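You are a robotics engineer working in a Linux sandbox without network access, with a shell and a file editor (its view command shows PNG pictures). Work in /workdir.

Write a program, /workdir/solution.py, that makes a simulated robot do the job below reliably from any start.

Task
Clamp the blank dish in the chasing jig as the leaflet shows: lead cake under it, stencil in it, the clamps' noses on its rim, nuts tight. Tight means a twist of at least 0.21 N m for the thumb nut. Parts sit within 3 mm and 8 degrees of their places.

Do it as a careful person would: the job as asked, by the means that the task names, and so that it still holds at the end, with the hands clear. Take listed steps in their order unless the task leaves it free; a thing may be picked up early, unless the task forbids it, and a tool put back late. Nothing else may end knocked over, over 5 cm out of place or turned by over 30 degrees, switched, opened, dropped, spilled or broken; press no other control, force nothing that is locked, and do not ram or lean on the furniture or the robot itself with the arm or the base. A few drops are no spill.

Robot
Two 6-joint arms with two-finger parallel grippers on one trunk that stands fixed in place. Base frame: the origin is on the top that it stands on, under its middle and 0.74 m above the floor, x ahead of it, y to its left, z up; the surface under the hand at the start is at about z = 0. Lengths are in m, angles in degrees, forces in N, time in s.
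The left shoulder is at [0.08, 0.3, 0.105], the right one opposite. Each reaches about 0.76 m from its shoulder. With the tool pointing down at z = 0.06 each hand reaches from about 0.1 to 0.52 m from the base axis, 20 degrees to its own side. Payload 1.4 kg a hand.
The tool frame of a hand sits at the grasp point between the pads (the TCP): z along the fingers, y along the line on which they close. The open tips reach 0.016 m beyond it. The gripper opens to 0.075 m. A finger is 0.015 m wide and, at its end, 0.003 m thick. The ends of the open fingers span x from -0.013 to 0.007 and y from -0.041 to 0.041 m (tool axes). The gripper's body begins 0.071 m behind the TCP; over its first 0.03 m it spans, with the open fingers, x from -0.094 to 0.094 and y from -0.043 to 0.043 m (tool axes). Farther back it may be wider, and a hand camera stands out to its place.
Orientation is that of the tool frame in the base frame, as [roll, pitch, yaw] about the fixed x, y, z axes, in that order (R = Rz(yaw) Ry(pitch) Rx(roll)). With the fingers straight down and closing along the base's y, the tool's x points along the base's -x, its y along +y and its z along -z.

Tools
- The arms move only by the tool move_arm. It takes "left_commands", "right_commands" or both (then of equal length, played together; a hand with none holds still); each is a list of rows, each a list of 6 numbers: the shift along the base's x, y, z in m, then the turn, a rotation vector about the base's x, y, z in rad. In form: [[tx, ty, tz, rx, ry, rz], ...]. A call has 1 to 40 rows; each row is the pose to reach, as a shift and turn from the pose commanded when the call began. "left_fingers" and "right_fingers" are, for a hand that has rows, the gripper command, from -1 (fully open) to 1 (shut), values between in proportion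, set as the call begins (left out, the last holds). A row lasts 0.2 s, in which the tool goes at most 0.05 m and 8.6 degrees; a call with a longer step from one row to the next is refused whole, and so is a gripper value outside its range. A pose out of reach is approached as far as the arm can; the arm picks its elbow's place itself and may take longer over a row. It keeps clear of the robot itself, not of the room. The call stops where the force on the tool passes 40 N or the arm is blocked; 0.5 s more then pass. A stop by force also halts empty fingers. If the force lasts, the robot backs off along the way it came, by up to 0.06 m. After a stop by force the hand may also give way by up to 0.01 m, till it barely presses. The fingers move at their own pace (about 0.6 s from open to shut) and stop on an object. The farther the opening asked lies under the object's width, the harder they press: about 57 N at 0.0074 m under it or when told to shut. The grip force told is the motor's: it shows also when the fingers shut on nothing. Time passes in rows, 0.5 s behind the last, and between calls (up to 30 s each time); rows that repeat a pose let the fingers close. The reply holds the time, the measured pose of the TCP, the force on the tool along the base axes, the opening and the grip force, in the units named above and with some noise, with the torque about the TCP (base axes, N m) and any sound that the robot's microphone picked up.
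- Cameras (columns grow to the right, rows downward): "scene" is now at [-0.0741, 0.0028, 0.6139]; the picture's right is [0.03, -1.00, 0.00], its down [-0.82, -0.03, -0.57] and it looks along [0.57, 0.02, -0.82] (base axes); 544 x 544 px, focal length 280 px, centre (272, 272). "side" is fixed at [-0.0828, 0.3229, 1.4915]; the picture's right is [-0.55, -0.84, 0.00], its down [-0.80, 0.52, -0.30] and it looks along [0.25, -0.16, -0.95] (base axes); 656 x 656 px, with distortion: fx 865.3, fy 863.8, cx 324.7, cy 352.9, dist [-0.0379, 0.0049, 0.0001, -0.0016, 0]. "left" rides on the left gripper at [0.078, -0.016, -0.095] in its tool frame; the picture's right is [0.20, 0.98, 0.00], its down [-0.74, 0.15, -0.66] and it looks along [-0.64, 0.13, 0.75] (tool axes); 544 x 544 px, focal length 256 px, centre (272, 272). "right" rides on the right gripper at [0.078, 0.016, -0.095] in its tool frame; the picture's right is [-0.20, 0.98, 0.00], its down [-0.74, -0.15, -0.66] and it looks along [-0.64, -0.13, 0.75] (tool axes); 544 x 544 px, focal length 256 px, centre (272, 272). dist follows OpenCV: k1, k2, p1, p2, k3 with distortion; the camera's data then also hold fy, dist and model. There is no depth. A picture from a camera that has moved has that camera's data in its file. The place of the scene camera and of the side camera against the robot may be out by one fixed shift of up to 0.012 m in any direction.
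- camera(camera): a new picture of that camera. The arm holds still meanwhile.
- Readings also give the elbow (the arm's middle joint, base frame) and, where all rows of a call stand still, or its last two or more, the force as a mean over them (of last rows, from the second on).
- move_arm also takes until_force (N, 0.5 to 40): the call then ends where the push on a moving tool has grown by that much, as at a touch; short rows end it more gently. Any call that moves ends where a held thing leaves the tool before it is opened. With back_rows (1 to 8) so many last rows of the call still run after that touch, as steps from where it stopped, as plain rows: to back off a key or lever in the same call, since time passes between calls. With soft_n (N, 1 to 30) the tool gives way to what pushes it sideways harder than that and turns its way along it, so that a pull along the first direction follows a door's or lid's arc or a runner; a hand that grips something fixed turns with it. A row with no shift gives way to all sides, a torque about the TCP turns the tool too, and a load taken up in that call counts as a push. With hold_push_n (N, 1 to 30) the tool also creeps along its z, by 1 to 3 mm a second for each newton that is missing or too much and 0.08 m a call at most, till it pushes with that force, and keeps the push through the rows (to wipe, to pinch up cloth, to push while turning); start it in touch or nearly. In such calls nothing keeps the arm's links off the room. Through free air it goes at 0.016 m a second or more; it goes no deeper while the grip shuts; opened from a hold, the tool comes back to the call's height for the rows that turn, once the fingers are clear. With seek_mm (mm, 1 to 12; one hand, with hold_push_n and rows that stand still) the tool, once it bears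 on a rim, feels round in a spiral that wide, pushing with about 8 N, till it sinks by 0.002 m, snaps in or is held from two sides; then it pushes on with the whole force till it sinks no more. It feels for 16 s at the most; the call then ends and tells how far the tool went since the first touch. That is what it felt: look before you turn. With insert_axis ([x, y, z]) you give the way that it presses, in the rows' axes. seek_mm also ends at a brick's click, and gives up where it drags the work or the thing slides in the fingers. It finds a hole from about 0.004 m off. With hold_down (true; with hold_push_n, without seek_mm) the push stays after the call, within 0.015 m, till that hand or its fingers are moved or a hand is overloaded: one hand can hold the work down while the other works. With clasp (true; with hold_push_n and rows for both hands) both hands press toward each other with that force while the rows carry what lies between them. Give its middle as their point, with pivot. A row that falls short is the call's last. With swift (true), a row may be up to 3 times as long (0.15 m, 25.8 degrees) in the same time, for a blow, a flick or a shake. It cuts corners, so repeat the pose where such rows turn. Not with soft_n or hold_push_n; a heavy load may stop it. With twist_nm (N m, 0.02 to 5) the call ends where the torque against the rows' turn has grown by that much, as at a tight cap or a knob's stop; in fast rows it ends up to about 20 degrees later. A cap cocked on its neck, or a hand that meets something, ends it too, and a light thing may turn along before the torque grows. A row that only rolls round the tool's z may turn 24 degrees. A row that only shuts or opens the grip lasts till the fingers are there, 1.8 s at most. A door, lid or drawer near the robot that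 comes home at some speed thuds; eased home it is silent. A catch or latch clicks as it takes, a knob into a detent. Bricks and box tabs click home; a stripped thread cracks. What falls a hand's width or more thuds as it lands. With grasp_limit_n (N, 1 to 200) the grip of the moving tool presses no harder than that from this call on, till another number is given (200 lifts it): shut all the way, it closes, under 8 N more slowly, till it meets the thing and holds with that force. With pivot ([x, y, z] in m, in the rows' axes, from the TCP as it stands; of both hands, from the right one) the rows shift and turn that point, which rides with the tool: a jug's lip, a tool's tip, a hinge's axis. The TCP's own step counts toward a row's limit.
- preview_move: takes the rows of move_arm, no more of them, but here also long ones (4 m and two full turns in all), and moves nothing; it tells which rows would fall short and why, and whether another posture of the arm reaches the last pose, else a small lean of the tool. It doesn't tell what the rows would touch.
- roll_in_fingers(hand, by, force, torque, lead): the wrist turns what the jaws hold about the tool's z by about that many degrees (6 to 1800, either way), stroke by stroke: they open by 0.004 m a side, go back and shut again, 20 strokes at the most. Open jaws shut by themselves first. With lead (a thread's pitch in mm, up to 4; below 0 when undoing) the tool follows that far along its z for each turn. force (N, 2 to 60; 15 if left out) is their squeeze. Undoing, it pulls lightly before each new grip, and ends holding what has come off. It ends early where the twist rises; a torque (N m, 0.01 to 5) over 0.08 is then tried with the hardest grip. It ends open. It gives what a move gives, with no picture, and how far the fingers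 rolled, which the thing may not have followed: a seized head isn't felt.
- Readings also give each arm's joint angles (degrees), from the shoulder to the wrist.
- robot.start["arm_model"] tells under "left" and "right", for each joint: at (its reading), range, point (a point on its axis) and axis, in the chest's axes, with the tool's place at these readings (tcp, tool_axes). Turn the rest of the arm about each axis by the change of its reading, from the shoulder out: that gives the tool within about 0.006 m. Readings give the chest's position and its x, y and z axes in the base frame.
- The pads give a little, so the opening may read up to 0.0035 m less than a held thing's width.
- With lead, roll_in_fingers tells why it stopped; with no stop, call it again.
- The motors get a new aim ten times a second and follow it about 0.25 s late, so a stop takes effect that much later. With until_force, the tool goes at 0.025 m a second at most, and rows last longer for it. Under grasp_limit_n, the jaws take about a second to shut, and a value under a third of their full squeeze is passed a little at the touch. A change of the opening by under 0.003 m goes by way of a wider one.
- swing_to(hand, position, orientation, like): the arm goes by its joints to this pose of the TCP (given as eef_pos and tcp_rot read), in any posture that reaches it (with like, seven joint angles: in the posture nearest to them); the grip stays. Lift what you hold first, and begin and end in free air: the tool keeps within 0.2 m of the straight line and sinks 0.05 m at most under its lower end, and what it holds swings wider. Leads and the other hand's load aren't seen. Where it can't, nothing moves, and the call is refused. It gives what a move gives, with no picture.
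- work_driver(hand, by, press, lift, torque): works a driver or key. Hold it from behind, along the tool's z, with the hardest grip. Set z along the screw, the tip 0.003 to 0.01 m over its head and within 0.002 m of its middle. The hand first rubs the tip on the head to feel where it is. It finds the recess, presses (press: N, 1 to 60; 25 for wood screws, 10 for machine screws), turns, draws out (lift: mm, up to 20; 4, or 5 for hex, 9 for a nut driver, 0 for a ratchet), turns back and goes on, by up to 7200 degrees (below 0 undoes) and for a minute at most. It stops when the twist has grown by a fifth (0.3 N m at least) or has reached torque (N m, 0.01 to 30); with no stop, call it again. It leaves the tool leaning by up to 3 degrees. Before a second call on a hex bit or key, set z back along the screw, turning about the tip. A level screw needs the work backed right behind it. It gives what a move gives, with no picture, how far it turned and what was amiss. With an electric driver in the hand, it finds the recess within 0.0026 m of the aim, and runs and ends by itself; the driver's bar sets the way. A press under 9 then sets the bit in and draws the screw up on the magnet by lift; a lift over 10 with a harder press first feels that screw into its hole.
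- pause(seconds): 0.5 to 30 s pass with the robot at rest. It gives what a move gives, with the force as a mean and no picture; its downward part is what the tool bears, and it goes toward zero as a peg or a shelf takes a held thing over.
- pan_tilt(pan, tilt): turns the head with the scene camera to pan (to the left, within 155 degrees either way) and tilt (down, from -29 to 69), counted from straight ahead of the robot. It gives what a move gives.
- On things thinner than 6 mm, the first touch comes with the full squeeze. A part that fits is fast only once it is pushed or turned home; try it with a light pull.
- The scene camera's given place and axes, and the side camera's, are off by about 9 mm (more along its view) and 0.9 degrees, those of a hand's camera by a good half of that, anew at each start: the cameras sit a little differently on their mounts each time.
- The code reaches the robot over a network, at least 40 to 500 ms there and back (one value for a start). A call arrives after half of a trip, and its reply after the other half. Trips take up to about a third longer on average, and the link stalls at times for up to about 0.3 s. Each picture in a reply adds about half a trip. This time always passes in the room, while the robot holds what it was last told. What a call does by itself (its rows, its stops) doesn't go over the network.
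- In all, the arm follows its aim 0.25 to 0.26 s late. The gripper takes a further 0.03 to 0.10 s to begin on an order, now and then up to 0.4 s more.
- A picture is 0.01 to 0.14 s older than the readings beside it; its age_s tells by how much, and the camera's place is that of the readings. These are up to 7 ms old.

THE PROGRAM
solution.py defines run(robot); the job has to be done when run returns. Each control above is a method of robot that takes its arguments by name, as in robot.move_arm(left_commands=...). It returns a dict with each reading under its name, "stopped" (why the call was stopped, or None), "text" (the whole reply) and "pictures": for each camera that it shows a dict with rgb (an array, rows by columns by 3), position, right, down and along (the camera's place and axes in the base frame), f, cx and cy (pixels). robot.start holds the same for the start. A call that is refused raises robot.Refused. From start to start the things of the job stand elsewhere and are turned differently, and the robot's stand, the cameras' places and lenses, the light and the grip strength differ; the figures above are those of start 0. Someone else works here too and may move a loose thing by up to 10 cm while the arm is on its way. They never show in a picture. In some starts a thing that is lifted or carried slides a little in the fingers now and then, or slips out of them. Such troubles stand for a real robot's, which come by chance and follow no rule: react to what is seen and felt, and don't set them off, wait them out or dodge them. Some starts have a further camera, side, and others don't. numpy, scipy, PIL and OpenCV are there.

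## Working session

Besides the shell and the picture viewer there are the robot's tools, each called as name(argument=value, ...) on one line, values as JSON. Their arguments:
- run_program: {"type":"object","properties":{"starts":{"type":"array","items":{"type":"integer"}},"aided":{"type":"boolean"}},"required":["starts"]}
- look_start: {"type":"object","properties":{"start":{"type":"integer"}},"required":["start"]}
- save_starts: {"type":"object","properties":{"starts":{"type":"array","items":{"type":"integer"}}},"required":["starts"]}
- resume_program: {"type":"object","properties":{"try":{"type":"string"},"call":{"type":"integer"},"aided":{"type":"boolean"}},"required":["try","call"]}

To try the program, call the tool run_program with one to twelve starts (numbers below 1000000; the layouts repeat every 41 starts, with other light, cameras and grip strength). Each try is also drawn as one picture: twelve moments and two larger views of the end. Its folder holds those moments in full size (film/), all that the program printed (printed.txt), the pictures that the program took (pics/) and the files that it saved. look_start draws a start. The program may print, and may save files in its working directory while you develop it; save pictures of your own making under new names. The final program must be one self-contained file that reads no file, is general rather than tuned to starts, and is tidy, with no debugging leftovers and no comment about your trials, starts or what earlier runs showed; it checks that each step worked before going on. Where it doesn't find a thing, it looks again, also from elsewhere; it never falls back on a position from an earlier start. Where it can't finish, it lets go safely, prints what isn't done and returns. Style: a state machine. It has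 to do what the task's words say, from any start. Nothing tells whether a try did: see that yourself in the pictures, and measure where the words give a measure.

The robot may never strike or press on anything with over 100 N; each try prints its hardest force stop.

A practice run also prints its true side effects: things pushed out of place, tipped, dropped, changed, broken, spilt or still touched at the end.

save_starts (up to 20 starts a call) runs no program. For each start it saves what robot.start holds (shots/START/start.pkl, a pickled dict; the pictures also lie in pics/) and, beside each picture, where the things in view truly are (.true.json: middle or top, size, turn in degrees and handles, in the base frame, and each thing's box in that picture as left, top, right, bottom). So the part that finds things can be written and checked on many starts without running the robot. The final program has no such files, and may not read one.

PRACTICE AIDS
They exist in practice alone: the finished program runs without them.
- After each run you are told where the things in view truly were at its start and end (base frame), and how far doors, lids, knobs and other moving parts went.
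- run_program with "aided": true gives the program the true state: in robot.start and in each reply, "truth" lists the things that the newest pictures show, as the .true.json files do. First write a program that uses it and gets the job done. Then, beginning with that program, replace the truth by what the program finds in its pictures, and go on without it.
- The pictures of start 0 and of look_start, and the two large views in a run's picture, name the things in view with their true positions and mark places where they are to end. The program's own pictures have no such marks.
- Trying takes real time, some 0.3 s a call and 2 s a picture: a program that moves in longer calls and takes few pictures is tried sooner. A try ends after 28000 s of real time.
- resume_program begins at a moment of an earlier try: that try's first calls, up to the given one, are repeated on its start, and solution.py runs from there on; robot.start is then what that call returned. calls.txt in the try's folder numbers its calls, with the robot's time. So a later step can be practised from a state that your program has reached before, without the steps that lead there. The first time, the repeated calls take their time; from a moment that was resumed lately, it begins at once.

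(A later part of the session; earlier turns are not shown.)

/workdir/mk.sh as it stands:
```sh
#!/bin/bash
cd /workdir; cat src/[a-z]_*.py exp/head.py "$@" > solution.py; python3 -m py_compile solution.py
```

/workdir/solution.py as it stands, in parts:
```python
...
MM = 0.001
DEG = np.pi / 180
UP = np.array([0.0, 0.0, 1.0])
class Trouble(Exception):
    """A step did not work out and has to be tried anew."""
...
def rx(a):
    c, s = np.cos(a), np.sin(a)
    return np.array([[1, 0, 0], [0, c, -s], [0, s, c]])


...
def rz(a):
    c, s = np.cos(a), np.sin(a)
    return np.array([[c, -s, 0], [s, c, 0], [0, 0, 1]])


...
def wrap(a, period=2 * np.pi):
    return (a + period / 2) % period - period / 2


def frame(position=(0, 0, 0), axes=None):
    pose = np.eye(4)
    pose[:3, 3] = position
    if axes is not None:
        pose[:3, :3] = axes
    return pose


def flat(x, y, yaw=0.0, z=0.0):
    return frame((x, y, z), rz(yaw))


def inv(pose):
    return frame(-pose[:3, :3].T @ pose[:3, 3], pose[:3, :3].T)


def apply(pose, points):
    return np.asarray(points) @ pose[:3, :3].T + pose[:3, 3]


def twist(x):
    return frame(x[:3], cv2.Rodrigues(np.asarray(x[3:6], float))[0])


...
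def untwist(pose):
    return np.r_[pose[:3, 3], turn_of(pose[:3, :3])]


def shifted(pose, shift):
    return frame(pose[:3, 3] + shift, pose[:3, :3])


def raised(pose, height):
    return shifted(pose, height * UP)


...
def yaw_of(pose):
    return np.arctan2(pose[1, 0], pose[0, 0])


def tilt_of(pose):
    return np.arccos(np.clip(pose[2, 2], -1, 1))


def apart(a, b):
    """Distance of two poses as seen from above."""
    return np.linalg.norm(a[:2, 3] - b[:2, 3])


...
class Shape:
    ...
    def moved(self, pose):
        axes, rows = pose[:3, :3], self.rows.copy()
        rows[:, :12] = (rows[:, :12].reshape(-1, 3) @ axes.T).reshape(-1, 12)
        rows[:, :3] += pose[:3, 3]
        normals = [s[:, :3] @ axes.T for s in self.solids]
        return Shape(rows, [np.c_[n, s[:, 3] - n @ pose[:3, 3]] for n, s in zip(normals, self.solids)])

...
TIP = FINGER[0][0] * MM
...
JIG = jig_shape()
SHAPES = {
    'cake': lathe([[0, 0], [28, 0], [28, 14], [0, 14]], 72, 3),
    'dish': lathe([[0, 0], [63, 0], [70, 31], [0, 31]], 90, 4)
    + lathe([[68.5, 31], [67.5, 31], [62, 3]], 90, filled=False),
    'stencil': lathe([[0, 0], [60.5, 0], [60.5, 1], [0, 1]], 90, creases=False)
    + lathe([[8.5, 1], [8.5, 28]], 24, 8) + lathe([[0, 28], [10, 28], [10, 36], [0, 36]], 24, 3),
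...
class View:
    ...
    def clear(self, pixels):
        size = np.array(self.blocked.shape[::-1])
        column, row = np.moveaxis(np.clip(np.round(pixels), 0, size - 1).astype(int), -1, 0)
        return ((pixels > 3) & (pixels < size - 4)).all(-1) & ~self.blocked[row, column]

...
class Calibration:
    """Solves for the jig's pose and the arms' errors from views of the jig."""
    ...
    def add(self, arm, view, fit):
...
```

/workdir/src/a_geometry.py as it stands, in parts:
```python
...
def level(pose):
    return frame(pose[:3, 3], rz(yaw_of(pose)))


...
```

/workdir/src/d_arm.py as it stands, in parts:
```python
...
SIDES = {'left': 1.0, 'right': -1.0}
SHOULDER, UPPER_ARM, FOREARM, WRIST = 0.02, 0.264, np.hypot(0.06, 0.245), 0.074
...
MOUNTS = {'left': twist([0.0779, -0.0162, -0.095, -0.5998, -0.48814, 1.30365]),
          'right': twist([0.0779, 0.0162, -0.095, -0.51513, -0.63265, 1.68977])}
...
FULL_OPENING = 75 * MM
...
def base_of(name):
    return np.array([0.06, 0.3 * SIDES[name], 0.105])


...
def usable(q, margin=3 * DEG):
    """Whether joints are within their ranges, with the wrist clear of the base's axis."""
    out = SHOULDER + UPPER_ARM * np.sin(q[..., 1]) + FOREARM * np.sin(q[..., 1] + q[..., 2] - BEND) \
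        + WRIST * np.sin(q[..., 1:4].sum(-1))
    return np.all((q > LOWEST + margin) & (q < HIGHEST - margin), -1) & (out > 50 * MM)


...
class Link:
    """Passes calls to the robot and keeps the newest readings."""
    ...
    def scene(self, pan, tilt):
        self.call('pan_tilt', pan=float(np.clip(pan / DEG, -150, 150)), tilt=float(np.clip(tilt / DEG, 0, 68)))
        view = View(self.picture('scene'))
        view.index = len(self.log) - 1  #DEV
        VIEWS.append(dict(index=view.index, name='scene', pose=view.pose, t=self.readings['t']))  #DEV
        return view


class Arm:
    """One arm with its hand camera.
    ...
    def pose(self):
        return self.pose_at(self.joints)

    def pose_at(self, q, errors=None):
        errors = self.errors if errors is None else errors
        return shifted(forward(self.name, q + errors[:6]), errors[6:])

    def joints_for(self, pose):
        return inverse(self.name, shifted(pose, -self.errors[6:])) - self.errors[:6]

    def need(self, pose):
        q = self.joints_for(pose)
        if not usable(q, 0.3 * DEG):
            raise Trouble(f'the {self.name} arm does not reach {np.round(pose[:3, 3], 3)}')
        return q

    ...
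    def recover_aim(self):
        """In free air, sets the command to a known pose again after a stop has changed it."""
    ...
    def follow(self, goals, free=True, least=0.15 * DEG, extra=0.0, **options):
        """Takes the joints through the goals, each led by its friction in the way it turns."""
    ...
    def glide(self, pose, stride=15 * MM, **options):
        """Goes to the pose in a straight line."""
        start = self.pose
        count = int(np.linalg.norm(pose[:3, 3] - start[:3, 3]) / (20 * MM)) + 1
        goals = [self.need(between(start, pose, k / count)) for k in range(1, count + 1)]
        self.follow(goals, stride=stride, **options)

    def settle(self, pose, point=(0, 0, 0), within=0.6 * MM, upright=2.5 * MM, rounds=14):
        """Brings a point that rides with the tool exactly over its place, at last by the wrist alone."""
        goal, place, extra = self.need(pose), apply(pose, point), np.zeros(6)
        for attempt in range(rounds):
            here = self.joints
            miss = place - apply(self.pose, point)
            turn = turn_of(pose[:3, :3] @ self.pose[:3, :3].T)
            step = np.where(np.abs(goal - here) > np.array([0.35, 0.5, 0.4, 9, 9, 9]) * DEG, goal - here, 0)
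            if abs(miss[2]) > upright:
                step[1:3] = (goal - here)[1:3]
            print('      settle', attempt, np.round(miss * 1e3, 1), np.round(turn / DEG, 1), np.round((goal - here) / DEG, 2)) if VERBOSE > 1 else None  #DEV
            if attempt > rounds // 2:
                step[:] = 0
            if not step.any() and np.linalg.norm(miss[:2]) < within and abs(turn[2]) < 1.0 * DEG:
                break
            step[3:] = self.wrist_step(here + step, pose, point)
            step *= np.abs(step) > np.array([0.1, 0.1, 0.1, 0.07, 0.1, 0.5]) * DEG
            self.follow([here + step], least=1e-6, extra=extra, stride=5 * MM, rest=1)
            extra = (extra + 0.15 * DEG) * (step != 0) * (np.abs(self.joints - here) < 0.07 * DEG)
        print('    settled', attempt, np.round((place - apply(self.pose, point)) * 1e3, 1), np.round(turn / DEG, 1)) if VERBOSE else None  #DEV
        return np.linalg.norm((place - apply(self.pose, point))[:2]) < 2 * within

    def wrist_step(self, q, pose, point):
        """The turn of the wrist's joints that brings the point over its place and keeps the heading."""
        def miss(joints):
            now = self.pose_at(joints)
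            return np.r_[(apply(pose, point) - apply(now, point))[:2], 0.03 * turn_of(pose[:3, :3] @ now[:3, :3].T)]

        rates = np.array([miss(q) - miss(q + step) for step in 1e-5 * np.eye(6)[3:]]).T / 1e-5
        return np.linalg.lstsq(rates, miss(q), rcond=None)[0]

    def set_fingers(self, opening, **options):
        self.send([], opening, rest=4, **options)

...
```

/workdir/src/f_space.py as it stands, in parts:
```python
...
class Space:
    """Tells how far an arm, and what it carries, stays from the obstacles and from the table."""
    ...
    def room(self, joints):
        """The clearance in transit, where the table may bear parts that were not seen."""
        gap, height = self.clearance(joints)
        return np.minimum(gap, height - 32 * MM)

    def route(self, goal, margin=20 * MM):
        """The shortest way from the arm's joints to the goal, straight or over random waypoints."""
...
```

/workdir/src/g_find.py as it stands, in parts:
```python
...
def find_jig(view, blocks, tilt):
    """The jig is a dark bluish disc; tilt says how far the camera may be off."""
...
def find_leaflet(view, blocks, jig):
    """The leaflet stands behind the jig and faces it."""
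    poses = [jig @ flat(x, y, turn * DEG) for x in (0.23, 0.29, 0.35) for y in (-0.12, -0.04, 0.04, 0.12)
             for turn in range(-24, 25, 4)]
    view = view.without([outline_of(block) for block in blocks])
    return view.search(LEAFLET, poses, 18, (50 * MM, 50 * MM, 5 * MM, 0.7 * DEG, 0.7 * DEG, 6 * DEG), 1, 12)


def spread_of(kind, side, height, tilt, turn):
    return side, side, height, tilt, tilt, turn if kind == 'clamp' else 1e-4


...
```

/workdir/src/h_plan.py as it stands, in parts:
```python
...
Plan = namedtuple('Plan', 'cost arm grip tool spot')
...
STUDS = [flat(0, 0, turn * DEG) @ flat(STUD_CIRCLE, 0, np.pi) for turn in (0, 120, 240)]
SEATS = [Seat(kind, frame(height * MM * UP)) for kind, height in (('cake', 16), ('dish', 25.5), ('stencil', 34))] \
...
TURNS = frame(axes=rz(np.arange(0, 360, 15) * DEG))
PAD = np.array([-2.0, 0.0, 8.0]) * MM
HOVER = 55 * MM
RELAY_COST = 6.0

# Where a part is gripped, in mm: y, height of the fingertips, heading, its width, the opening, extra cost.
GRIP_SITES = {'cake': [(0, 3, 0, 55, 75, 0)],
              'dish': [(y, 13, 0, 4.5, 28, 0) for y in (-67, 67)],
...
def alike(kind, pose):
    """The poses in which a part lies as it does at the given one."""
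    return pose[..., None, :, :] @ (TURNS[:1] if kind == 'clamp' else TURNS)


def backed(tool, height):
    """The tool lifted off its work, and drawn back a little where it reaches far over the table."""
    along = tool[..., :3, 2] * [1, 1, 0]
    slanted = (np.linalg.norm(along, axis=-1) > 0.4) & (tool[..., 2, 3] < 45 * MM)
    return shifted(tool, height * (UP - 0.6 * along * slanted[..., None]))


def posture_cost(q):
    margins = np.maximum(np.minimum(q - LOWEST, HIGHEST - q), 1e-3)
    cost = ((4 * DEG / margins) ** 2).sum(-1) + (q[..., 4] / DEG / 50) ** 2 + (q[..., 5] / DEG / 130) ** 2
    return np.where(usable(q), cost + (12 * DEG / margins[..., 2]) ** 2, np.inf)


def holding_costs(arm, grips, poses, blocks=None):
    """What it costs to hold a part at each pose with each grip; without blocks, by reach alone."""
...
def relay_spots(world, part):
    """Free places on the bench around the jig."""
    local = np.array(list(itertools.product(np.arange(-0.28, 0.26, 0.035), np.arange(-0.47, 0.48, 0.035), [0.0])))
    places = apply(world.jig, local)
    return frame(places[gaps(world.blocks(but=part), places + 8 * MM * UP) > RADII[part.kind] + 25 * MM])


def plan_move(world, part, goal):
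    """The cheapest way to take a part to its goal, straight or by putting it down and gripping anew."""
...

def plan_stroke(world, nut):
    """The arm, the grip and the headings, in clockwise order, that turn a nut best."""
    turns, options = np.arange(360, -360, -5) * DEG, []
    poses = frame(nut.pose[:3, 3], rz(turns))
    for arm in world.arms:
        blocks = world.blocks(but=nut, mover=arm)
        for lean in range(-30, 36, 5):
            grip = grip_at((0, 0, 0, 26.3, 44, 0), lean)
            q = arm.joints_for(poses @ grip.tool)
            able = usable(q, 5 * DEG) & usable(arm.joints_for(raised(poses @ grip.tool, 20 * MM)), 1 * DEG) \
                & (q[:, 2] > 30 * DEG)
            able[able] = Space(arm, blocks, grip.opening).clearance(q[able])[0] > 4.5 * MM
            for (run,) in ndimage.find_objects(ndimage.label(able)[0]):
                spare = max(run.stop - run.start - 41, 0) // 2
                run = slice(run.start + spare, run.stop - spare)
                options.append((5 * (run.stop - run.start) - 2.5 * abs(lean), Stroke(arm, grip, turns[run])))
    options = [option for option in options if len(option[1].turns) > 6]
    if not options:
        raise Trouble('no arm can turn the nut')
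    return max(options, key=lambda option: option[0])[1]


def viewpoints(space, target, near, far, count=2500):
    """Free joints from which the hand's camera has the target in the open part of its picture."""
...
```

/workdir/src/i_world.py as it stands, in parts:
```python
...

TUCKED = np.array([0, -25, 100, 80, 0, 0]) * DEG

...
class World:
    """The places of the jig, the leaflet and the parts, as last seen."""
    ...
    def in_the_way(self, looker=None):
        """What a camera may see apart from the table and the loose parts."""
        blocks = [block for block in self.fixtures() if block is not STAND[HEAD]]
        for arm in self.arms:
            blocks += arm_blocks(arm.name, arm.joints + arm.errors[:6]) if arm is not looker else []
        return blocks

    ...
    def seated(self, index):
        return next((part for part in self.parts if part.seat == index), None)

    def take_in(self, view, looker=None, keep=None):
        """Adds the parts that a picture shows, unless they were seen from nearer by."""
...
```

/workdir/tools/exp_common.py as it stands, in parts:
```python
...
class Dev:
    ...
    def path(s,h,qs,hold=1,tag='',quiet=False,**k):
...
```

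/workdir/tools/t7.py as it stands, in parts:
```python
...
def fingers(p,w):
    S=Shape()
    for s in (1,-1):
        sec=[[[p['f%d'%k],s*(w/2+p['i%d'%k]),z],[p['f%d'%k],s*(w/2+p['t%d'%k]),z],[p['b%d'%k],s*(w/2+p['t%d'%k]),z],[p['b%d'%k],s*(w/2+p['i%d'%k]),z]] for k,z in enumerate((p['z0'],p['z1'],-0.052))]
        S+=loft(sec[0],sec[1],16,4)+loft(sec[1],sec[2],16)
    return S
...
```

```bash
cd /workdir && sed -i "s/GRIP_SITES = {'cake': \[(0, 3, 0, 55, 75, 0)\]/GRIP_SITES = {'cake': [(0, 5.5, 0, 55, 73, 0)]/" src/h_plan.py && sed -i "s/TUCKED = np.array(\[0, -25, 100, 80, 0, 0\])/TUCKED = np.array([0, -32, 106, 80, 0, 0])/" src/i_world.py && cat > src/j_job.py <<'E'
# ---------------------------------------------------------------- the job

WEIGHTS = {'cake': 3.8, 'dish': 2.9, 'stencil': 0.7, 'clamp': 0.7, 'nut': 0.7}
# How far above its seat a part first meets the jig, and how far from its seat it may end.
ENTRIES = {'cake': 4 * MM, 'dish': 5 * MM, 'stencil': 3 * MM, 'clamp': 30 * MM, 'nut': 10 * MM}
LEEWAYS = {'cake': 2.6 * MM, 'dish': 2.6 * MM, 'stencil': 2.4 * MM, 'clamp': 2.8 * MM, 'nut': 3.0 * MM}
NUT_TIGHT_HEIGHT, NUT_GRIP_HEIGHT = 68.5 * MM, 75 * MM
TIGHT_READING = 0.6
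MOST_TROUBLES = 30


class Job:
    """The state machine. Each state is a method that returns the next one."""

    def __init__(self, robot):
        self.link = Link(robot)
        self.arms = [Arm(self.link, name) for name in SIDES]
        self.world = World(self.arms)
        self.scene_error = np.eye(4)
        self.arm = self.part = self.plan = self.hold = self.step = self.looks = None
        self.calibrated, self.troubles = False, 0

    def run(self):
        state = self.find_fixtures
        while state:
            try:
                note(self, state.__name__)  #DEV
                state = state()
            except Trouble as trouble:
                print(f'{state.__name__}: {trouble}')
                self.troubles += 1
                if state == self.finish or self.troubles > MOST_TROUBLES + 3:
                    break
                state = self.recover
        self.report()

    # ------------------------------------------------------------ states

    def find_fixtures(self):
        """Takes the arms out of the way and finds the jig and the leaflet with the head's camera."""
        world, (pan, tilt) = self.world, np.array(self.link.readings['head pan, tilt']) * DEG
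        for arm in self.arms:
            self.park(arm)
        for swing, turn in ((75, 0), (100, 20), (50, -20), (120, 0)):
            for arm in self.arms:
                self.choose_parking(arm, swing)
                self.park(arm)
            view = self.link.scene(pan + turn * DEG, tilt)
            world.jig = world.leaflet = None
            jig = find_jig(view, world.in_the_way(), 0.5 * DEG)
            leaflet = find_leaflet(view, world.in_the_way(), level(jig.pose))
            note(self, 'fixtures', show(jig.pose), jig.quality, show(leaflet.pose), leaflet.quality)  #DEV
            if jig.quality > 0.5 and leaflet.quality > 0.75:
                world.jig, world.leaflet = (flat(*fit.pose[:2, 3], yaw_of(fit.pose)) for fit in (jig, leaflet))
                self.scene_error = world.jig @ inv(level(jig.pose))
                return self.calibrate
        raise Trouble('the jig or the leaflet is not to be seen')

    def calibrate(self):
        """Looks at the jig from several postures of each arm to learn where the hands truly are."""
        world = self.world
        calibration = Calibration(self.arms, world.jig)
        for arm in sorted(self.arms, key=lambda a: np.linalg.norm(base_of(a.name) - world.jig[:3, 3])):
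            self.choose_parking(arm)
            options = viewpoints(self.space(arm), world.jig[:3, 3] + 20 * MM * UP, 0.22, 0.40)
            used, good = [], 0
            while good < 4 and len(used) < 8 and len(options):
                if used:
                    scores = np.linalg.norm((options[:, None] - used) * [2, 1.5, 1, 1.3, 1.5, 0.6], axis=2).min(1)
                else:
                    scores = -posture_cost(options)
                distances = np.linalg.norm(arm.pose_at(options)[:, :3, 3] - world.jig[:3, 3], axis=1)
                used.append(options[np.argmax(scores - 3 * distances)])
                self.travel(arm, used[-1])
                view = arm.look()
                span, slack = (24, 2) if good else (54, 3)
                fit = view.search(JIG, [calibration.jig], span, (15 * MM,) * 3 + (4 * DEG,) * 3, slack, 8)
                note(self, 'view', view.index, np.round(used[-1] / DEG), show(fit.pose), round(fit.quality, 2), fit.count)  #DEV
                if fit.quality > 0.45 and fit.count > 120:
                    calibration.add(arm, view, fit)
                    good += 1
            note(self, arm.name, arm.errors[:6] / DEG, arm.errors[6:] / MM, show(inv(MOUNTS[arm.name]) @ arm.mount), arm.mount_quality)  #DEV
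            if good < 2:
                raise Trouble(f'the {arm.name} camera does not find the jig')
        note(self, 'jig', show(calibration.jig), [show(inv(calibration.jig) @ a.pose_at(q) @ a.mount @ s) for a, q, s, w in calibration.sightings])  #DEV
        correction = calibration.jig @ inv(world.jig)
        world.jig, world.leaflet = calibration.jig, correction @ world.leaflet
        self.scene_error, self.calibrated = correction @ self.scene_error, True
        return self.choose

    def choose(self):
        """Takes the leaflet's next open step and the part that suits it best."""
        world = self.world
        for self.step, seat in enumerate(SEATS):
            self.part = world.seated(self.step)
            if self.part is None:
                break
            if seat.kind == 'nut' and not self.part.tight:
                return self.tighten
        else:
            return self.finish
        options = [(plan_move(world, part, world.jig @ self.goal()), part) for part in world.loose(seat.kind)]
        options = [option for option in options if option[0].arm]
        if not options:
            return self.search
        self.plan, self.part = min(options, key=lambda o: o[0].cost + 3 * o[1].failures + 40 * self.blocks_seat(o[1]))
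        return self.approach

    def search(self):
        """Takes one more look around for the part that is wanted."""
        self.looks = self.looks or self.ways_to_look()
        look = next(self.looks, None)
        if look is None:
            print(f'No {SEATS[self.step].kind} was found that can be picked up.')
            return self.finish
        look()
        note(self, [(p.kind, np.round(p.pose[:2, 3] / MM).tolist()) for p in self.world.parts if p.seat is None])  #DEV
        return self.choose

    def approach(self):
        """Hovers over the part and plans anew from what the hand's camera shows there."""
        world, part = self.world, self.part
        for _ in range(4):
            plan = self.plan
            arm = self.arm = plan.arm
            note(self, 'plan', part.kind, arm.name, show(plan.tool), round(plan.cost, 1), plan.spot is not None and show(plan.spot))  #DEV
            self.travel(arm, arm.need(backed(plan.tool, HOVER)), FULL_OPENING)
            view = arm.look()
            if not self.locate(view, part, 25 * MM):
                world.parts.remove(part)
                world.take_in(view, arm)
                return self.choose
            world.take_in(view, arm, part)
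            self.plan = plan_move(world, part, world.jig @ self.goal())
            if self.plan.arm is None:
                return self.choose
            change = untwist(inv(plan.tool) @ self.plan.tool)
            if self.plan.arm is arm and np.linalg.norm(change[:3]) < 15 * MM and np.linalg.norm(change[3:]) < 20 * DEG:
                return self.grasp
        raise Trouble(f'no grip of the {part.kind} holds up to a close look')

    def grasp(self):
        arm, part, grip = self.arm, self.part, self.plan.grip
        turn = inv(part.pose) @ self.plan.tool
        near = HEIGHTS[part.kind] + 7 * MM - apply(grip.tool, (0, 0, TIP))[2]
        arm.glide(backed(self.plan.tool, near), opening=grip.opening)
        if not self.locate(arm.look(), part, 5 * MM):
            raise Trouble(f'the {part.kind} is not where it was')
        tool = part.pose @ turn
        arm.settle(backed(tool, near), PAD, 1.2 * MM)
        arm.glide(tool, 6 * MM, free=False)
        arm.settle(tool, PAD, 2 * MM, 1.8 * MM, 3, free=False)
        offset = untwist(inv(arm.pose) @ tool)
        arm.set_fingers(0)
        note(self, 'shut', np.round(offset * UNITS, 1), arm.width)  #DEV
        if abs(arm.width - grip.width) > 3.5 * MM:
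            raise Trouble(f'the fingers did not close on the {part.kind}')
        self.hold = twist(offset * [1, 0, 1, 0, 1, 0]) @ inv(grip.tool)
        arm.load = (WEIGHTS[part.kind], apply(self.hold, (0, 0, 8 * MM)))
        arm.glide(backed(tool, HOVER), 10 * MM, free=False)
        self.measure_hold(arm.look())
        return self.carry

    def carry(self):
        """Takes the part over its seat, or over a free spot if it has to be gripped anew."""
        world, arm, part = self.world, self.arm, self.part
        grip, blocks = self.plan.grip._replace(tool=inv(self.hold)), world.blocks(part, arm)
        poses = alike(part.kind, world.jig @ self.goal() if self.plan.spot is None else self.plan.spot)
        costs = holding_costs(arm, [grip], poses, blocks)[0]
        if not np.isfinite(costs.min()):
            self.plan = self.plan._replace(spot=nearest_spot(world, arm, part, grip))
            return self.carry
        self.target = poses[costs.argmin()]
        self.travel(arm, arm.need(backed(self.target @ grip.tool, HOVER)))
        return self.insert if self.plan.spot is None else self.put_down

    def put_down(self):
        arm, part = self.arm, self.part
        self.measure_hold(arm.look())
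        tool = self.target @ inv(self.hold)
        arm.glide(backed(tool, 8 * MM), 10 * MM)
        arm.glide(raised(tool, -3 * MM), 4 * MM, free=False)
        self.release(tool)
        if not self.locate(arm.look(), part, 15 * MM):
            self.world.parts.remove(part)
        return self.choose

    def insert(self):
        """Lines the part up with its seat as one picture shows both, and lowers it."""
        arm, kind, jig = self.arm, self.part.kind, self.world.jig
        seat = inv(jig) @ self.target
        for attempt in range(4):
            view = arm.look()
            self.measure_hold(view)
            jig = self.measure_jig(view, jig)
            tool = jig @ seat @ inv(self.hold)
            poised = arm.pose_at(arm.dipped(arm.need(raised(tool, ENTRIES[kind])), -5 * MM))
            miss = apply(poised, self.hold[:3, 3]) - apply(view.tool, self.hold[:3, 3])
            note(self, 'miss', np.round(miss / MM, 1))  #DEV
            if attempt and np.linalg.norm(miss[:2]) < 0.8 * MM:
                break
            if not attempt:
                arm.glide(raised(poised, 3 * MM), 8 * MM)
            arm.settle(poised, self.hold[:3, 3], 0.5 * MM if attempt else 1.5 * MM)

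        def height():
            return (inv(jig @ seat) @ arm.pose @ self.hold)[2, 3]

        arm.follow([arm.dipped(arm.joints, height() - max(ENTRIES[kind] - 8 * MM, -3 * MM))], False, stride=3 * MM)
        note(self, 'dipped', show(inv(jig @ seat) @ arm.pose @ self.hold))  #DEV
        if kind in ('clamp', 'nut'):
            arm.glide(raised(tool, max(ENTRIES[kind] - 16 * MM, -4 * MM)), 4 * MM, free=False)
            if height() > ENTRIES[kind] - 4.5 * MM:
                raise Trouble(f'the {kind} missed the stud')
        if kind == 'clamp':
            arm.glide(raised(tool, -4 * MM), 4 * MM, free=False)
            note(self, 'down', show(inv(jig @ seat) @ arm.pose @ self.hold))  #DEV
            for turn in (3, 6):
                if height() > 2 * MM:
                    arm.follow([arm.need(jig @ seat @ flat(0, 0, side * turn * DEG, -5 * MM) @ inv(self.hold))
                                for side in (1, -1, 0)], False, turn=2 * DEG)
        note(self, 'home', show(inv(jig @ seat) @ arm.pose @ self.hold))  #DEV
        self.release(tool)
        self.part.pose = self.target
        return self.inspect

    def inspect(self):
        """Checks that the part sits in its place."""
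        world, part, seat = self.world, self.part, SEATS[self.step]
        view = self.arm.look()
        jig = self.measure_jig(view, world.jig)
        fit = self.measure_part(view, part, jig @ inv(world.jig) @ part.pose, 8 * MM, 3 * MM, 3 * DEG)
        offset = inv(jig @ seat.pose) @ fit.pose
        note(self, 'seated', show(offset), round(fit.quality, 2), fit.count)  #DEV
        if fit.quality < 0.4:
            world.parts.remove(part)
            raise Trouble(f'the {part.kind} is not to be seen in the jig')
        part.pose = level(world.jig @ inv(jig) @ fit.pose)
        if np.linalg.norm(offset[:2, 3]) > LEEWAYS[part.kind] or abs(offset[2, 3]) > 3 * MM or tilt_of(offset) > 4 * DEG \
                or (part.kind == 'clamp' and abs(yaw_of(offset)) > 6 * DEG):
            raise Trouble(f'the {part.kind} does not sit in its place')
        part.seat, self.looks = self.step, None
        return self.choose

    def tighten(self):
        """Screws the nut down stroke by stroke until it resists."""
        world, nut = self.world, self.part
        stud = raised(STUDS[self.step % 3], NUT_GRIP_HEIGHT)
        arm, grip, turns = plan_stroke(world, nut, (world.jig @ stud)[:3, 3])
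        self.arm, self.plan = arm, Plan(0, arm, grip, None, None)

        def tools(jig, headings, height=0.0):
            return frame((jig @ stud)[:3, 3] + height * UP, rz(headings)) @ grip.tool

        self.travel(arm, arm.need(tools(world.jig, turns[0], 28 * MM)), grip.opening)
        jig = self.measure_jig(arm.look(), world.jig)
        arm.settle(tools(jig, turns[0], 22 * MM), PAD, 1.5 * MM)
        arm.glide(tools(jig, turns[0]), 6 * MM)
        while not nut.tight:
            if nut.turned > 11 * 360 * DEG:
                nut.turned = 0.0
                raise Trouble('the nut turns without getting tight')
            arm.settle(tools(jig, turns[0]), PAD, 1.5 * MM, rounds=4)
            arm.set_fingers(0)
            if abs(arm.width - grip.width) > 3.5 * MM:
                raise Trouble('the fingers did not close on the nut')
            index = self.turn_nut(arm, nut, [arm.need(tool) for tool in tools(jig, turns, -1.5 * MM)])
            arm.follow([arm.joints], False, rest=1)
            arm.set_fingers(grip.opening)
            if not nut.tight:
                arm.follow([arm.need(tool) for tool in tools(jig, turns[index::-1])], False)
        arm.glide(raised(arm.pose, 25 * MM), free=False)
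        nut.pose = world.jig @ raised(STUDS[self.step % 3], NUT_TIGHT_HEIGHT)
        return self.choose

    def recover(self):
        """Gets the hand clear after a trouble and finds where to go on."""
        arm, part = self.arm, self.part
        if self.hold is not None and arm.width < self.plan.grip.width - 3.5 * MM:
            print(f'The {part.kind} has slipped out.')
            self.world.parts.remove(part)
            self.hold, arm.load, self.looks = None, None, None
        if part is not None:
            part.failures += 1
        if arm is not None:
            if self.hold is None and self.plan is not None:
                arm.follow([arm.joints], False, opening=max(self.plan.grip.opening, arm.width), rest=4)
            self.rise(arm)
        if self.hold is not None:
            if part.failures % 3 == 0 or self.troubles > MOST_TROUBLES:
                self.plan = self.plan._replace(spot=nearest_spot(self.world, arm, part, self.plan.grip))
            return self.carry
        if self.troubles > MOST_TROUBLES:
            return self.finish
        return self.choose if self.calibrated else self.find_fixtures

    def finish(self):
        for arm in self.arms:
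            self.park(arm)

    def report(self):
        parts = [self.world.seated(index) for index in range(len(SEATS))]
        missing = [f'a {seat.kind} is not in its place' for seat, part in zip(SEATS, parts) if part is None]
        missing += ['a nut is not tight' for part in parts if part and part.kind == 'nut' and not part.tight]
        print('Not done: ' + '; '.join(missing) + '.' if missing else 'The dish is clamped in the jig.')

    # ------------------------------------------------------------ moving

    def space(self, arm, opening=FULL_OPENING):
        if self.hold is None or arm is not self.arm:
            return Space(arm, self.world.blocks(mover=arm), opening)
        points = SHAPES[self.part.kind].rows[:, :3]
        points = apply(self.hold, points[::len(points) // 70 + 1])
        return Space(arm, self.world.blocks(self.part, arm), arm.width, np.c_[points, np.zeros(len(points))])

    def travel(self, arm, q, opening=None):
        for other in self.arms:
            if other is not arm:
                self.park(other)
        arm.recover_aim()
        arm.follow(self.space(arm).route(q), opening=opening, stride=35 * MM if self.hold is None else 22 * MM)

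    def choose_parking(self, arm, swing=75):
        options = TUCKED + np.outer(swing + np.array([0, 20, -20, 40, -40, -60]), np.eye(6)[0]) * SIDES[arm.name] * DEG
        self.world.parking[arm] = options[np.argmax(np.minimum(self.space(arm).room(options), 25 * MM))]

    def park(self, arm):
        if np.abs(arm.joints - self.world.parking[arm]).max() > 4 * DEG:
            arm.recover_aim()
            arm.follow(self.space(arm).route(self.world.parking[arm]))

    def rise(self, arm):
        """Lifts the hand straight off what it is near to."""
        for height in (45 * MM, 25 * MM, 10 * MM):
            if arm.pose[2, 3] < 0.13 and usable(arm.joints_for(backed(arm.pose, height)), DEG):
                arm.glide(backed(arm.pose, height), 8 * MM, free=False)
                break

    def release(self, tool):
        arm = self.arm
        self.part.pose = level(arm.pose @ self.hold)
        if self.plan.spot is not None:
            self.part.pose[2, 3] = 0.0
        arm.load = None
        arm.follow([arm.joints], False, rest=1)
        self.hold = None
        arm.set_fingers(self.plan.grip.opening)
        arm.glide(backed(tool, 25 * MM), 8 * MM, free=False)
        arm.glide(backed(tool, HOVER), opening=FULL_OPENING)

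    def turn_nut(self, arm, nut, path):
        """Turns along the path, in steps that shorten as the nut nears its seat; tells how far it got."""
        index, torque = 0, 0.0
        while index < len(path) - 1 and not nut.tight:
            count = 1 if torque > 0.35 else 2 if torque > 0.22 else 5 if nut.turned > 1500 * DEG else len(path)
            part = path[index + 1:index + 1 + count]
            arm.follow(part, False)
            index, nut.turned = index + len(part), nut.turned + len(part) * STROKE_STEP
            torque = self.link.readings[arm.name + '_torque'][2]
            nut.tight = torque > TIGHT_READING
            TORQUES.append((round(nut.turned / DEG), torque, round(arm.width / MM, 1)))  #DEV
        note(self, 'stroke', *TORQUES); TORQUES.clear()  #DEV
        return index

    # ------------------------------------------------------------ looking

    def goal(self):
        return SEATS[self.step].pose

    def blocks_seat(self, part):
        """0 for a part that lies badly in the seat that is to be filled, else 1."""
        return float(apart(part.pose, self.world.jig @ self.goal()) > 30 * MM)

    def ways_to_look(self):
        def with_head():
            for arm in self.arms:
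                self.park(arm)
            for pan in (-55, 0, 55):
                view = self.link.scene(pan * DEG, 60 * DEG)
                view.pose = self.scene_error @ view.pose
                self.world.take_in(view)

        def with_hand(place):
            arm = self.arm = min(self.arms, key=lambda a: np.linalg.norm(base_of(a.name) - place))
            options = viewpoints(self.space(arm), place, 0.22, 0.34)
            if len(options):
                self.travel(arm, options[np.argmin(posture_cost(options) + np.abs(options - arm.joints).sum(1))],
                            FULL_OPENING)
                self.world.take_in(arm.look(), arm)

        yield with_head
        side = -1 if SEATS[self.step].kind in ('clamp', 'nut') else 1
        for y, x in itertools.product((0.2, 0.42, 0.0, -0.2, -0.42), (-0.22, -0.02, 0.18)):
            yield partial(with_hand, apply(self.world.jig, (x, side * y, 0)))

    def screened(self, view, but):
        """The view with the parts that may stand in front of the wanted one."""
        view = copy.copy(view)
        for part in self.world.parts:
            held = part is self.part and self.hold is not None
            if part is not but and (held or part.seat is not None):
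                view.screens = view.screens + SHAPES[part.kind].moved(view.tool @ self.hold if held else part.pose).solids
        return view

    def measure_part(self, view, part, pose, reach, height, tilt):
        wide = part.kind == 'clamp' and part.distance > 0.3
        poses = pose @ (TURNS if wide else frame(axes=rz(np.array([0, -12, 12] if part.kind == 'clamp' else [0]) * DEG)))
        span = int(reach * view.focal / np.linalg.norm(view.pose[:3, 3] - pose[:3, 3])) + 3
        return view.search(SHAPES[part.kind], list(poses), span, spread_of(part.kind, reach, height, tilt, 15 * DEG))

    def locate(self, view, part, reach):
        """Finds a loose part near its expected place."""
        rest = part.pose if part.pose[2, 3] > 8 * MM else shifted(part.pose, -part.pose[2, 3] * UP)
        fit = self.measure_part(view, part, rest, reach, 1.0 * MM, 0.5 * DEG)
        note(self, 'locate', view.index, part.kind, show(fit.pose), round(fit.quality, 2), fit.count, off_truth(self, part.kind, fit.pose))  #DEV
        if fit.quality < 0.5:
            return False
        part.pose, part.distance = level(fit.pose), np.linalg.norm(view.pose[:3, 3] - fit.pose[:3, 3])
        return True

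    def measure_hold(self, view):
        """Finds how the part lies between the fingers."""
        kind, pad = self.part.kind, frame(PAD)
        if abs(self.arm.width - self.plan.grip.width) > 3.5 * MM:
            raise Trouble(f'the {kind} is not held as it was')
        loose = 4 * DEG if kind == 'dish' else 0.7 * DEG
        seeds = [view.tool @ pad @ frame(axes=rx(a * DEG)) for a in ((0, -2.5, 2.5, -5, 5) if kind == 'dish' else [0])]
        fit = view.search(SHAPES[kind].moved(inv(pad) @ self.hold), seeds, 12,
                          (3 * MM, 0.8 * MM, 2.5 * MM, loose, 2.5 * DEG, loose))
        change = inv(view.tool @ pad) @ fit.pose
        note(self, 'hold', view.index, show(change), round(fit.quality, 2), fit.count, off_truth(self, kind, fit.pose @ inv(pad) @ self.hold))  #DEV
        if fit.quality > 0.4:
            self.hold = pad @ change @ inv(pad) @ self.hold

    def measure_jig(self, view, jig):
        fit = self.screened(view, None).search(JIG, [jig], 8, (3 * MM,) * 3 + (0.6 * DEG,) * 3)
        note(self, 'jig', view.index, show(inv(self.world.jig) @ fit.pose), round(fit.quality, 2), fit.count)  #DEV
        return fit.pose if fit.quality > 0.35 else jig


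def run(robot):
    job = Job(robot)
    try:  #DEV
        job.run()  #DEV
    finally:  #DEV
        dump(job)  #DEV
    return  #DEV
    job.run()
E
python3 - <<'E'
s=open('/workdir/src/h_plan.py').read()
s=s.replace('''def plan_stroke(world, nut):
    """The arm, the grip and the headings, in clockwise order, that turn a nut best."""
    turns, options = np.arange(360, -360, -5) * DEG, []
    poses = frame(nut.pose[:3, 3], rz(turns))''','''def nearest_spot(world, arm, part, grip):
    """A free spot close by on which the arm can put down what it holds."""
    spots = relay_spots(world, part)
    for spot in sorted(spots, key=partial(apart, arm.pose)):
        costs = holding_costs(arm, [grip], spot @ TURNS, world.blocks(part, arm))[0]
        if costs.min() < grip.cost + 4:
            return spot @ TURNS[costs.argmin()]
    raise Trouble(f'there is no place to put the {part.kind} down')


def plan_stroke(world, nut, place):
    """The arm, the grip and the headings, in clockwise order, that turn a nut best."""
    turns, options = np.arange(2 * np.pi, -2 * np.pi, -STROKE_STEP), []
    poses = frame(place, rz(turns))''').replace("RELAY_COST = 6.0\n","RELAY_COST = 6.0\nSTROKE_STEP = 5 * DEG\n").replace("raised(poses @ grip.tool, 20 * MM)), 1 * DEG)","raised(poses @ grip.tool, 28 * MM)), 1 * DEG)")
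open('/workdir/src/h_plan.py','w').write(s)
s=open('/workdir/src/g_find.py').read()
s=s.replace("Tones = ","HEIGHTS = {'cake': 14 * MM, 'dish': 31 * MM, 'stencil': 36 * MM, 'clamp': 12 * MM, 'nut': 15 * MM}\nTones = ")
open('/workdir/src/g_find.py','w').write(s)
s=open('/workdir/src/d_arm.py').read()
s=s.replace("upright=2.5 * MM, rounds=14):","upright=2.5 * MM, rounds=14, free=True):").replace("self.follow([here + step], least=1e-6,","self.follow([here + step], free, least=1e-6,")
s=s.replace("    def wrist_step(",'''    def dipped(self, q, depth):
        """The joints with the hand lowered by the shoulder alone, which leaves the others' friction at rest."""
        radius = np.linalg.norm((self.pose_at(q)[:3, 3] - base_of(self.name))[:2]) - SHOULDER
        return q + np.eye(6)[1] * depth / radius

    def wrist_step(''')
s=s.replace("if VERBOSE else None  #DEV","if VERBOSE > 0 else None  #DEV")
open('/workdir/src/d_arm.py','w').write(s)
E
cat > exp/head.py <<'E'


import pickle
VERBOSE = 0
VIEWS, TORQUES, STATES = [], [], []
UNITS = np.r_[[1e3] * 3, [1 / DEG] * 3]
NAMES = {'lead cake': 'cake', 'blank dish': 'dish', 'scale stencil': 'stencil', 'strap clamp': 'clamp', 'thumb nut': 'nut'}
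np.set_printoptions(precision=2, suppress=True, linewidth=200)
LOG = []
def show(T): return '%s %s' % (np.round(T[:3, 3] * 1e3, 1), np.round(Rotation.from_matrix(T[:3, :3]).as_euler('xyz', degrees=True), 1))
def note(job, *what):
    LOG.append('%d t%.0f ' % (len(job.link.log) - 1, job.link.readings['t']) + ' '.join(map(str, what)))
    if len(what) == 1 and isinstance(what[0], str):
        w = job.world
        STATES.append(dict(n=len(job.link.log) - 1, state=what[0], jig=w.jig, leaflet=w.leaflet, step=job.step, parts=[dict(p.__dict__) for p in w.parts], hold=job.hold, arm=job.arm and job.arm.name, parking={a.name: q for a, q in w.parking.items()}, arms={a.name: {k: copy.copy(v) for k, v in a.__dict__.items() if k != 'link'} for a in job.arms}, scene_error=job.scene_error))
def off_truth(job, kind, pose):
    t = [t for t in job.link.log[-1][2].get('truth', []) if NAMES.get(t['name']) == kind]
    if not t: return ''
    c = apply(pose, (-0.45 * MM * (kind == 'clamp'), 0, HEIGHTS[kind] / 2))
    t = min(t, key=lambda t: np.linalg.norm(t['centre'] - c))
    return 'off %s yaw %.0f tilt %s' % (np.round((c - t['centre']) * 1e3, 1), wrap(yaw_of(pose) - (t['yaw'] + 180) * DEG) / DEG * (kind == 'clamp'), t['tilt'])
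_print = print
def print(*a):
    LOG.append('>> ' + ' '.join(map(str, a))); _print(*a)
def dump(job):
    open('notes.txt', 'w').write('\n'.join(LOG) + '\n')
    pickle.dump(dict(log=job.link.log, views=VIEWS, states=STATES), open('log.pkl', 'wb'))
E
./mk.sh; wc -l solution.py
```

```text
1725 solution.py
```

run_program(starts=[0], aided=true)

```text
start 0: the program crashed; ended at 1229 s after 542 calls; force stops 0; side effects: none; picture: runs/014_start0/film.png
truly, at the start (base frame, m): lead cake middle [0.123, 0.148, 0.007], turned -20.0 degrees; blank dish middle [0.301, 0.239, 0.016], turned -6.0 degrees; scale stencil middle [0.441, 0.428, 0.018], turned 103.0 degrees; strap clamp middle [0.436, -0.465, 0.006], turned 40.0 degrees; strap clamp middle [0.478, -0.076, 0.006], turned -109.0 degrees; strap clamp middle [0.383, -0.237, 0.006], turned 84.0 degrees; thumb nut middle [0.226, -0.182, 0.008], turned -37.0 degrees; thumb nut middle [0.153, -0.165, 0.008], turned -178.0 degrees; thumb nut middle [0.367, -0.3, 0.008], turned 92.0 degrees; jig leaflet middle [0.642, -0.009, 0.133], turned -89.0 degrees
truly, at the end (base frame, m): lead cake middle [0.335, 0.031, 0.023], turned -19.0 degrees; blank dish middle [0.333, 0.03, 0.04], turned 10.0 degrees; scale stencil middle [0.335, 0.029, 0.052], turned 13.0 degrees; strap clamp middle [0.29, 0.108, 0.062], turned 120.0 degrees; strap clamp middle [0.424, 0.03, 0.062], turned 0.0 degrees; strap clamp middle [0.291, -0.047, 0.062], turned -121.0 degrees; thumb nut middle [0.226, -0.182, 0.008], turned -37.0 degrees; thumb nut middle [0.153, -0.165, 0.008], turned -178.0 degrees; thumb nut middle [0.367, -0.3, 0.008], turned 92.0 degrees
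: the clamp missed the stud
insert: the clamp missed the stud
insert: the clamp missed the stud
insert: the clamp missed the stud
insert: the clamp missed the stud
approach: the left arm stopped: out of reach
recover: the left arm stopped: out of reach
recover: the left arm stopped: out of reach
recover: the left arm stopped: out of reach
approach: swing_to was refused: it found no way there; nothing moved
approach: swing_to was refused: it found no way there; nothing moved
approach: swing_to was refused: it found no way there; nothing moved
approach: swing_to was refused: it found no way there; nothing moved
approach: swing_to was refused: it found no way there; nothing moved
recover: the left arm stopped: out of reach
approach: swing_to was refused: it found no way there; nothing moved
approach: swing_to was refused: it found no way there; nothing moved
approach: swing_to was refused: it found no way there; nothing moved
approach: swing_to was refused: it found no way there; nothing moved
approach: swing_to was refused: it found no way there; nothing moved
approach: swing_to was refused: it found no way there; nothing moved
approach: swing_to was refused: it found no way there; nothing moved
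approach: swing_to was refused: it found no way there; nothing moved
approach: swing_to was refused: it found no way there; nothing moved
Traceback (most recent call last):
  File "solution.py", line 1694, in run
    job.run()  #DEV
    ~~~~~~~^^
  File "solution.py", line 1278, in run
    state = state()
  File "solution.py", line 1377, in approach
    self.travel(arm, arm.need(backed(plan.tool, HOVER)), FULL_OPENING)
    ~~~~~~~~~~~^^^^^^^^^^^^^^^^^^^^^^^^^^^^^^^^^^^^^^^^^^^^^^^^^^^^^^^
  File "solution.py", line 1569, in travel
    self.park(other)
    ~~~~~~~~~^^^^^^^
  File "solution.py", line 1580, in park
    arm.follow(self.space(arm).route(self.world.parking[arm]))
               ~~~~~~~~~~~~~~~~~~~~~^^^^^^^^^^^^^^^^^^^^^^^^^
  File "solution.py", line 908, in route
    if passable(*ends):
       ~~~~~~~~^^^^^^^
  File "solution.py", line 904, in passable
    steps = np.linspace(a, b, int(np.abs(b - a) @ LEVERS / (15 * MM)) + 2)
                              ~~~^^^^^^^^^^^^^^^^^^^^^^^^^^^^^^^^^^^^
ValueError: cannot convert float NaN to integer
```

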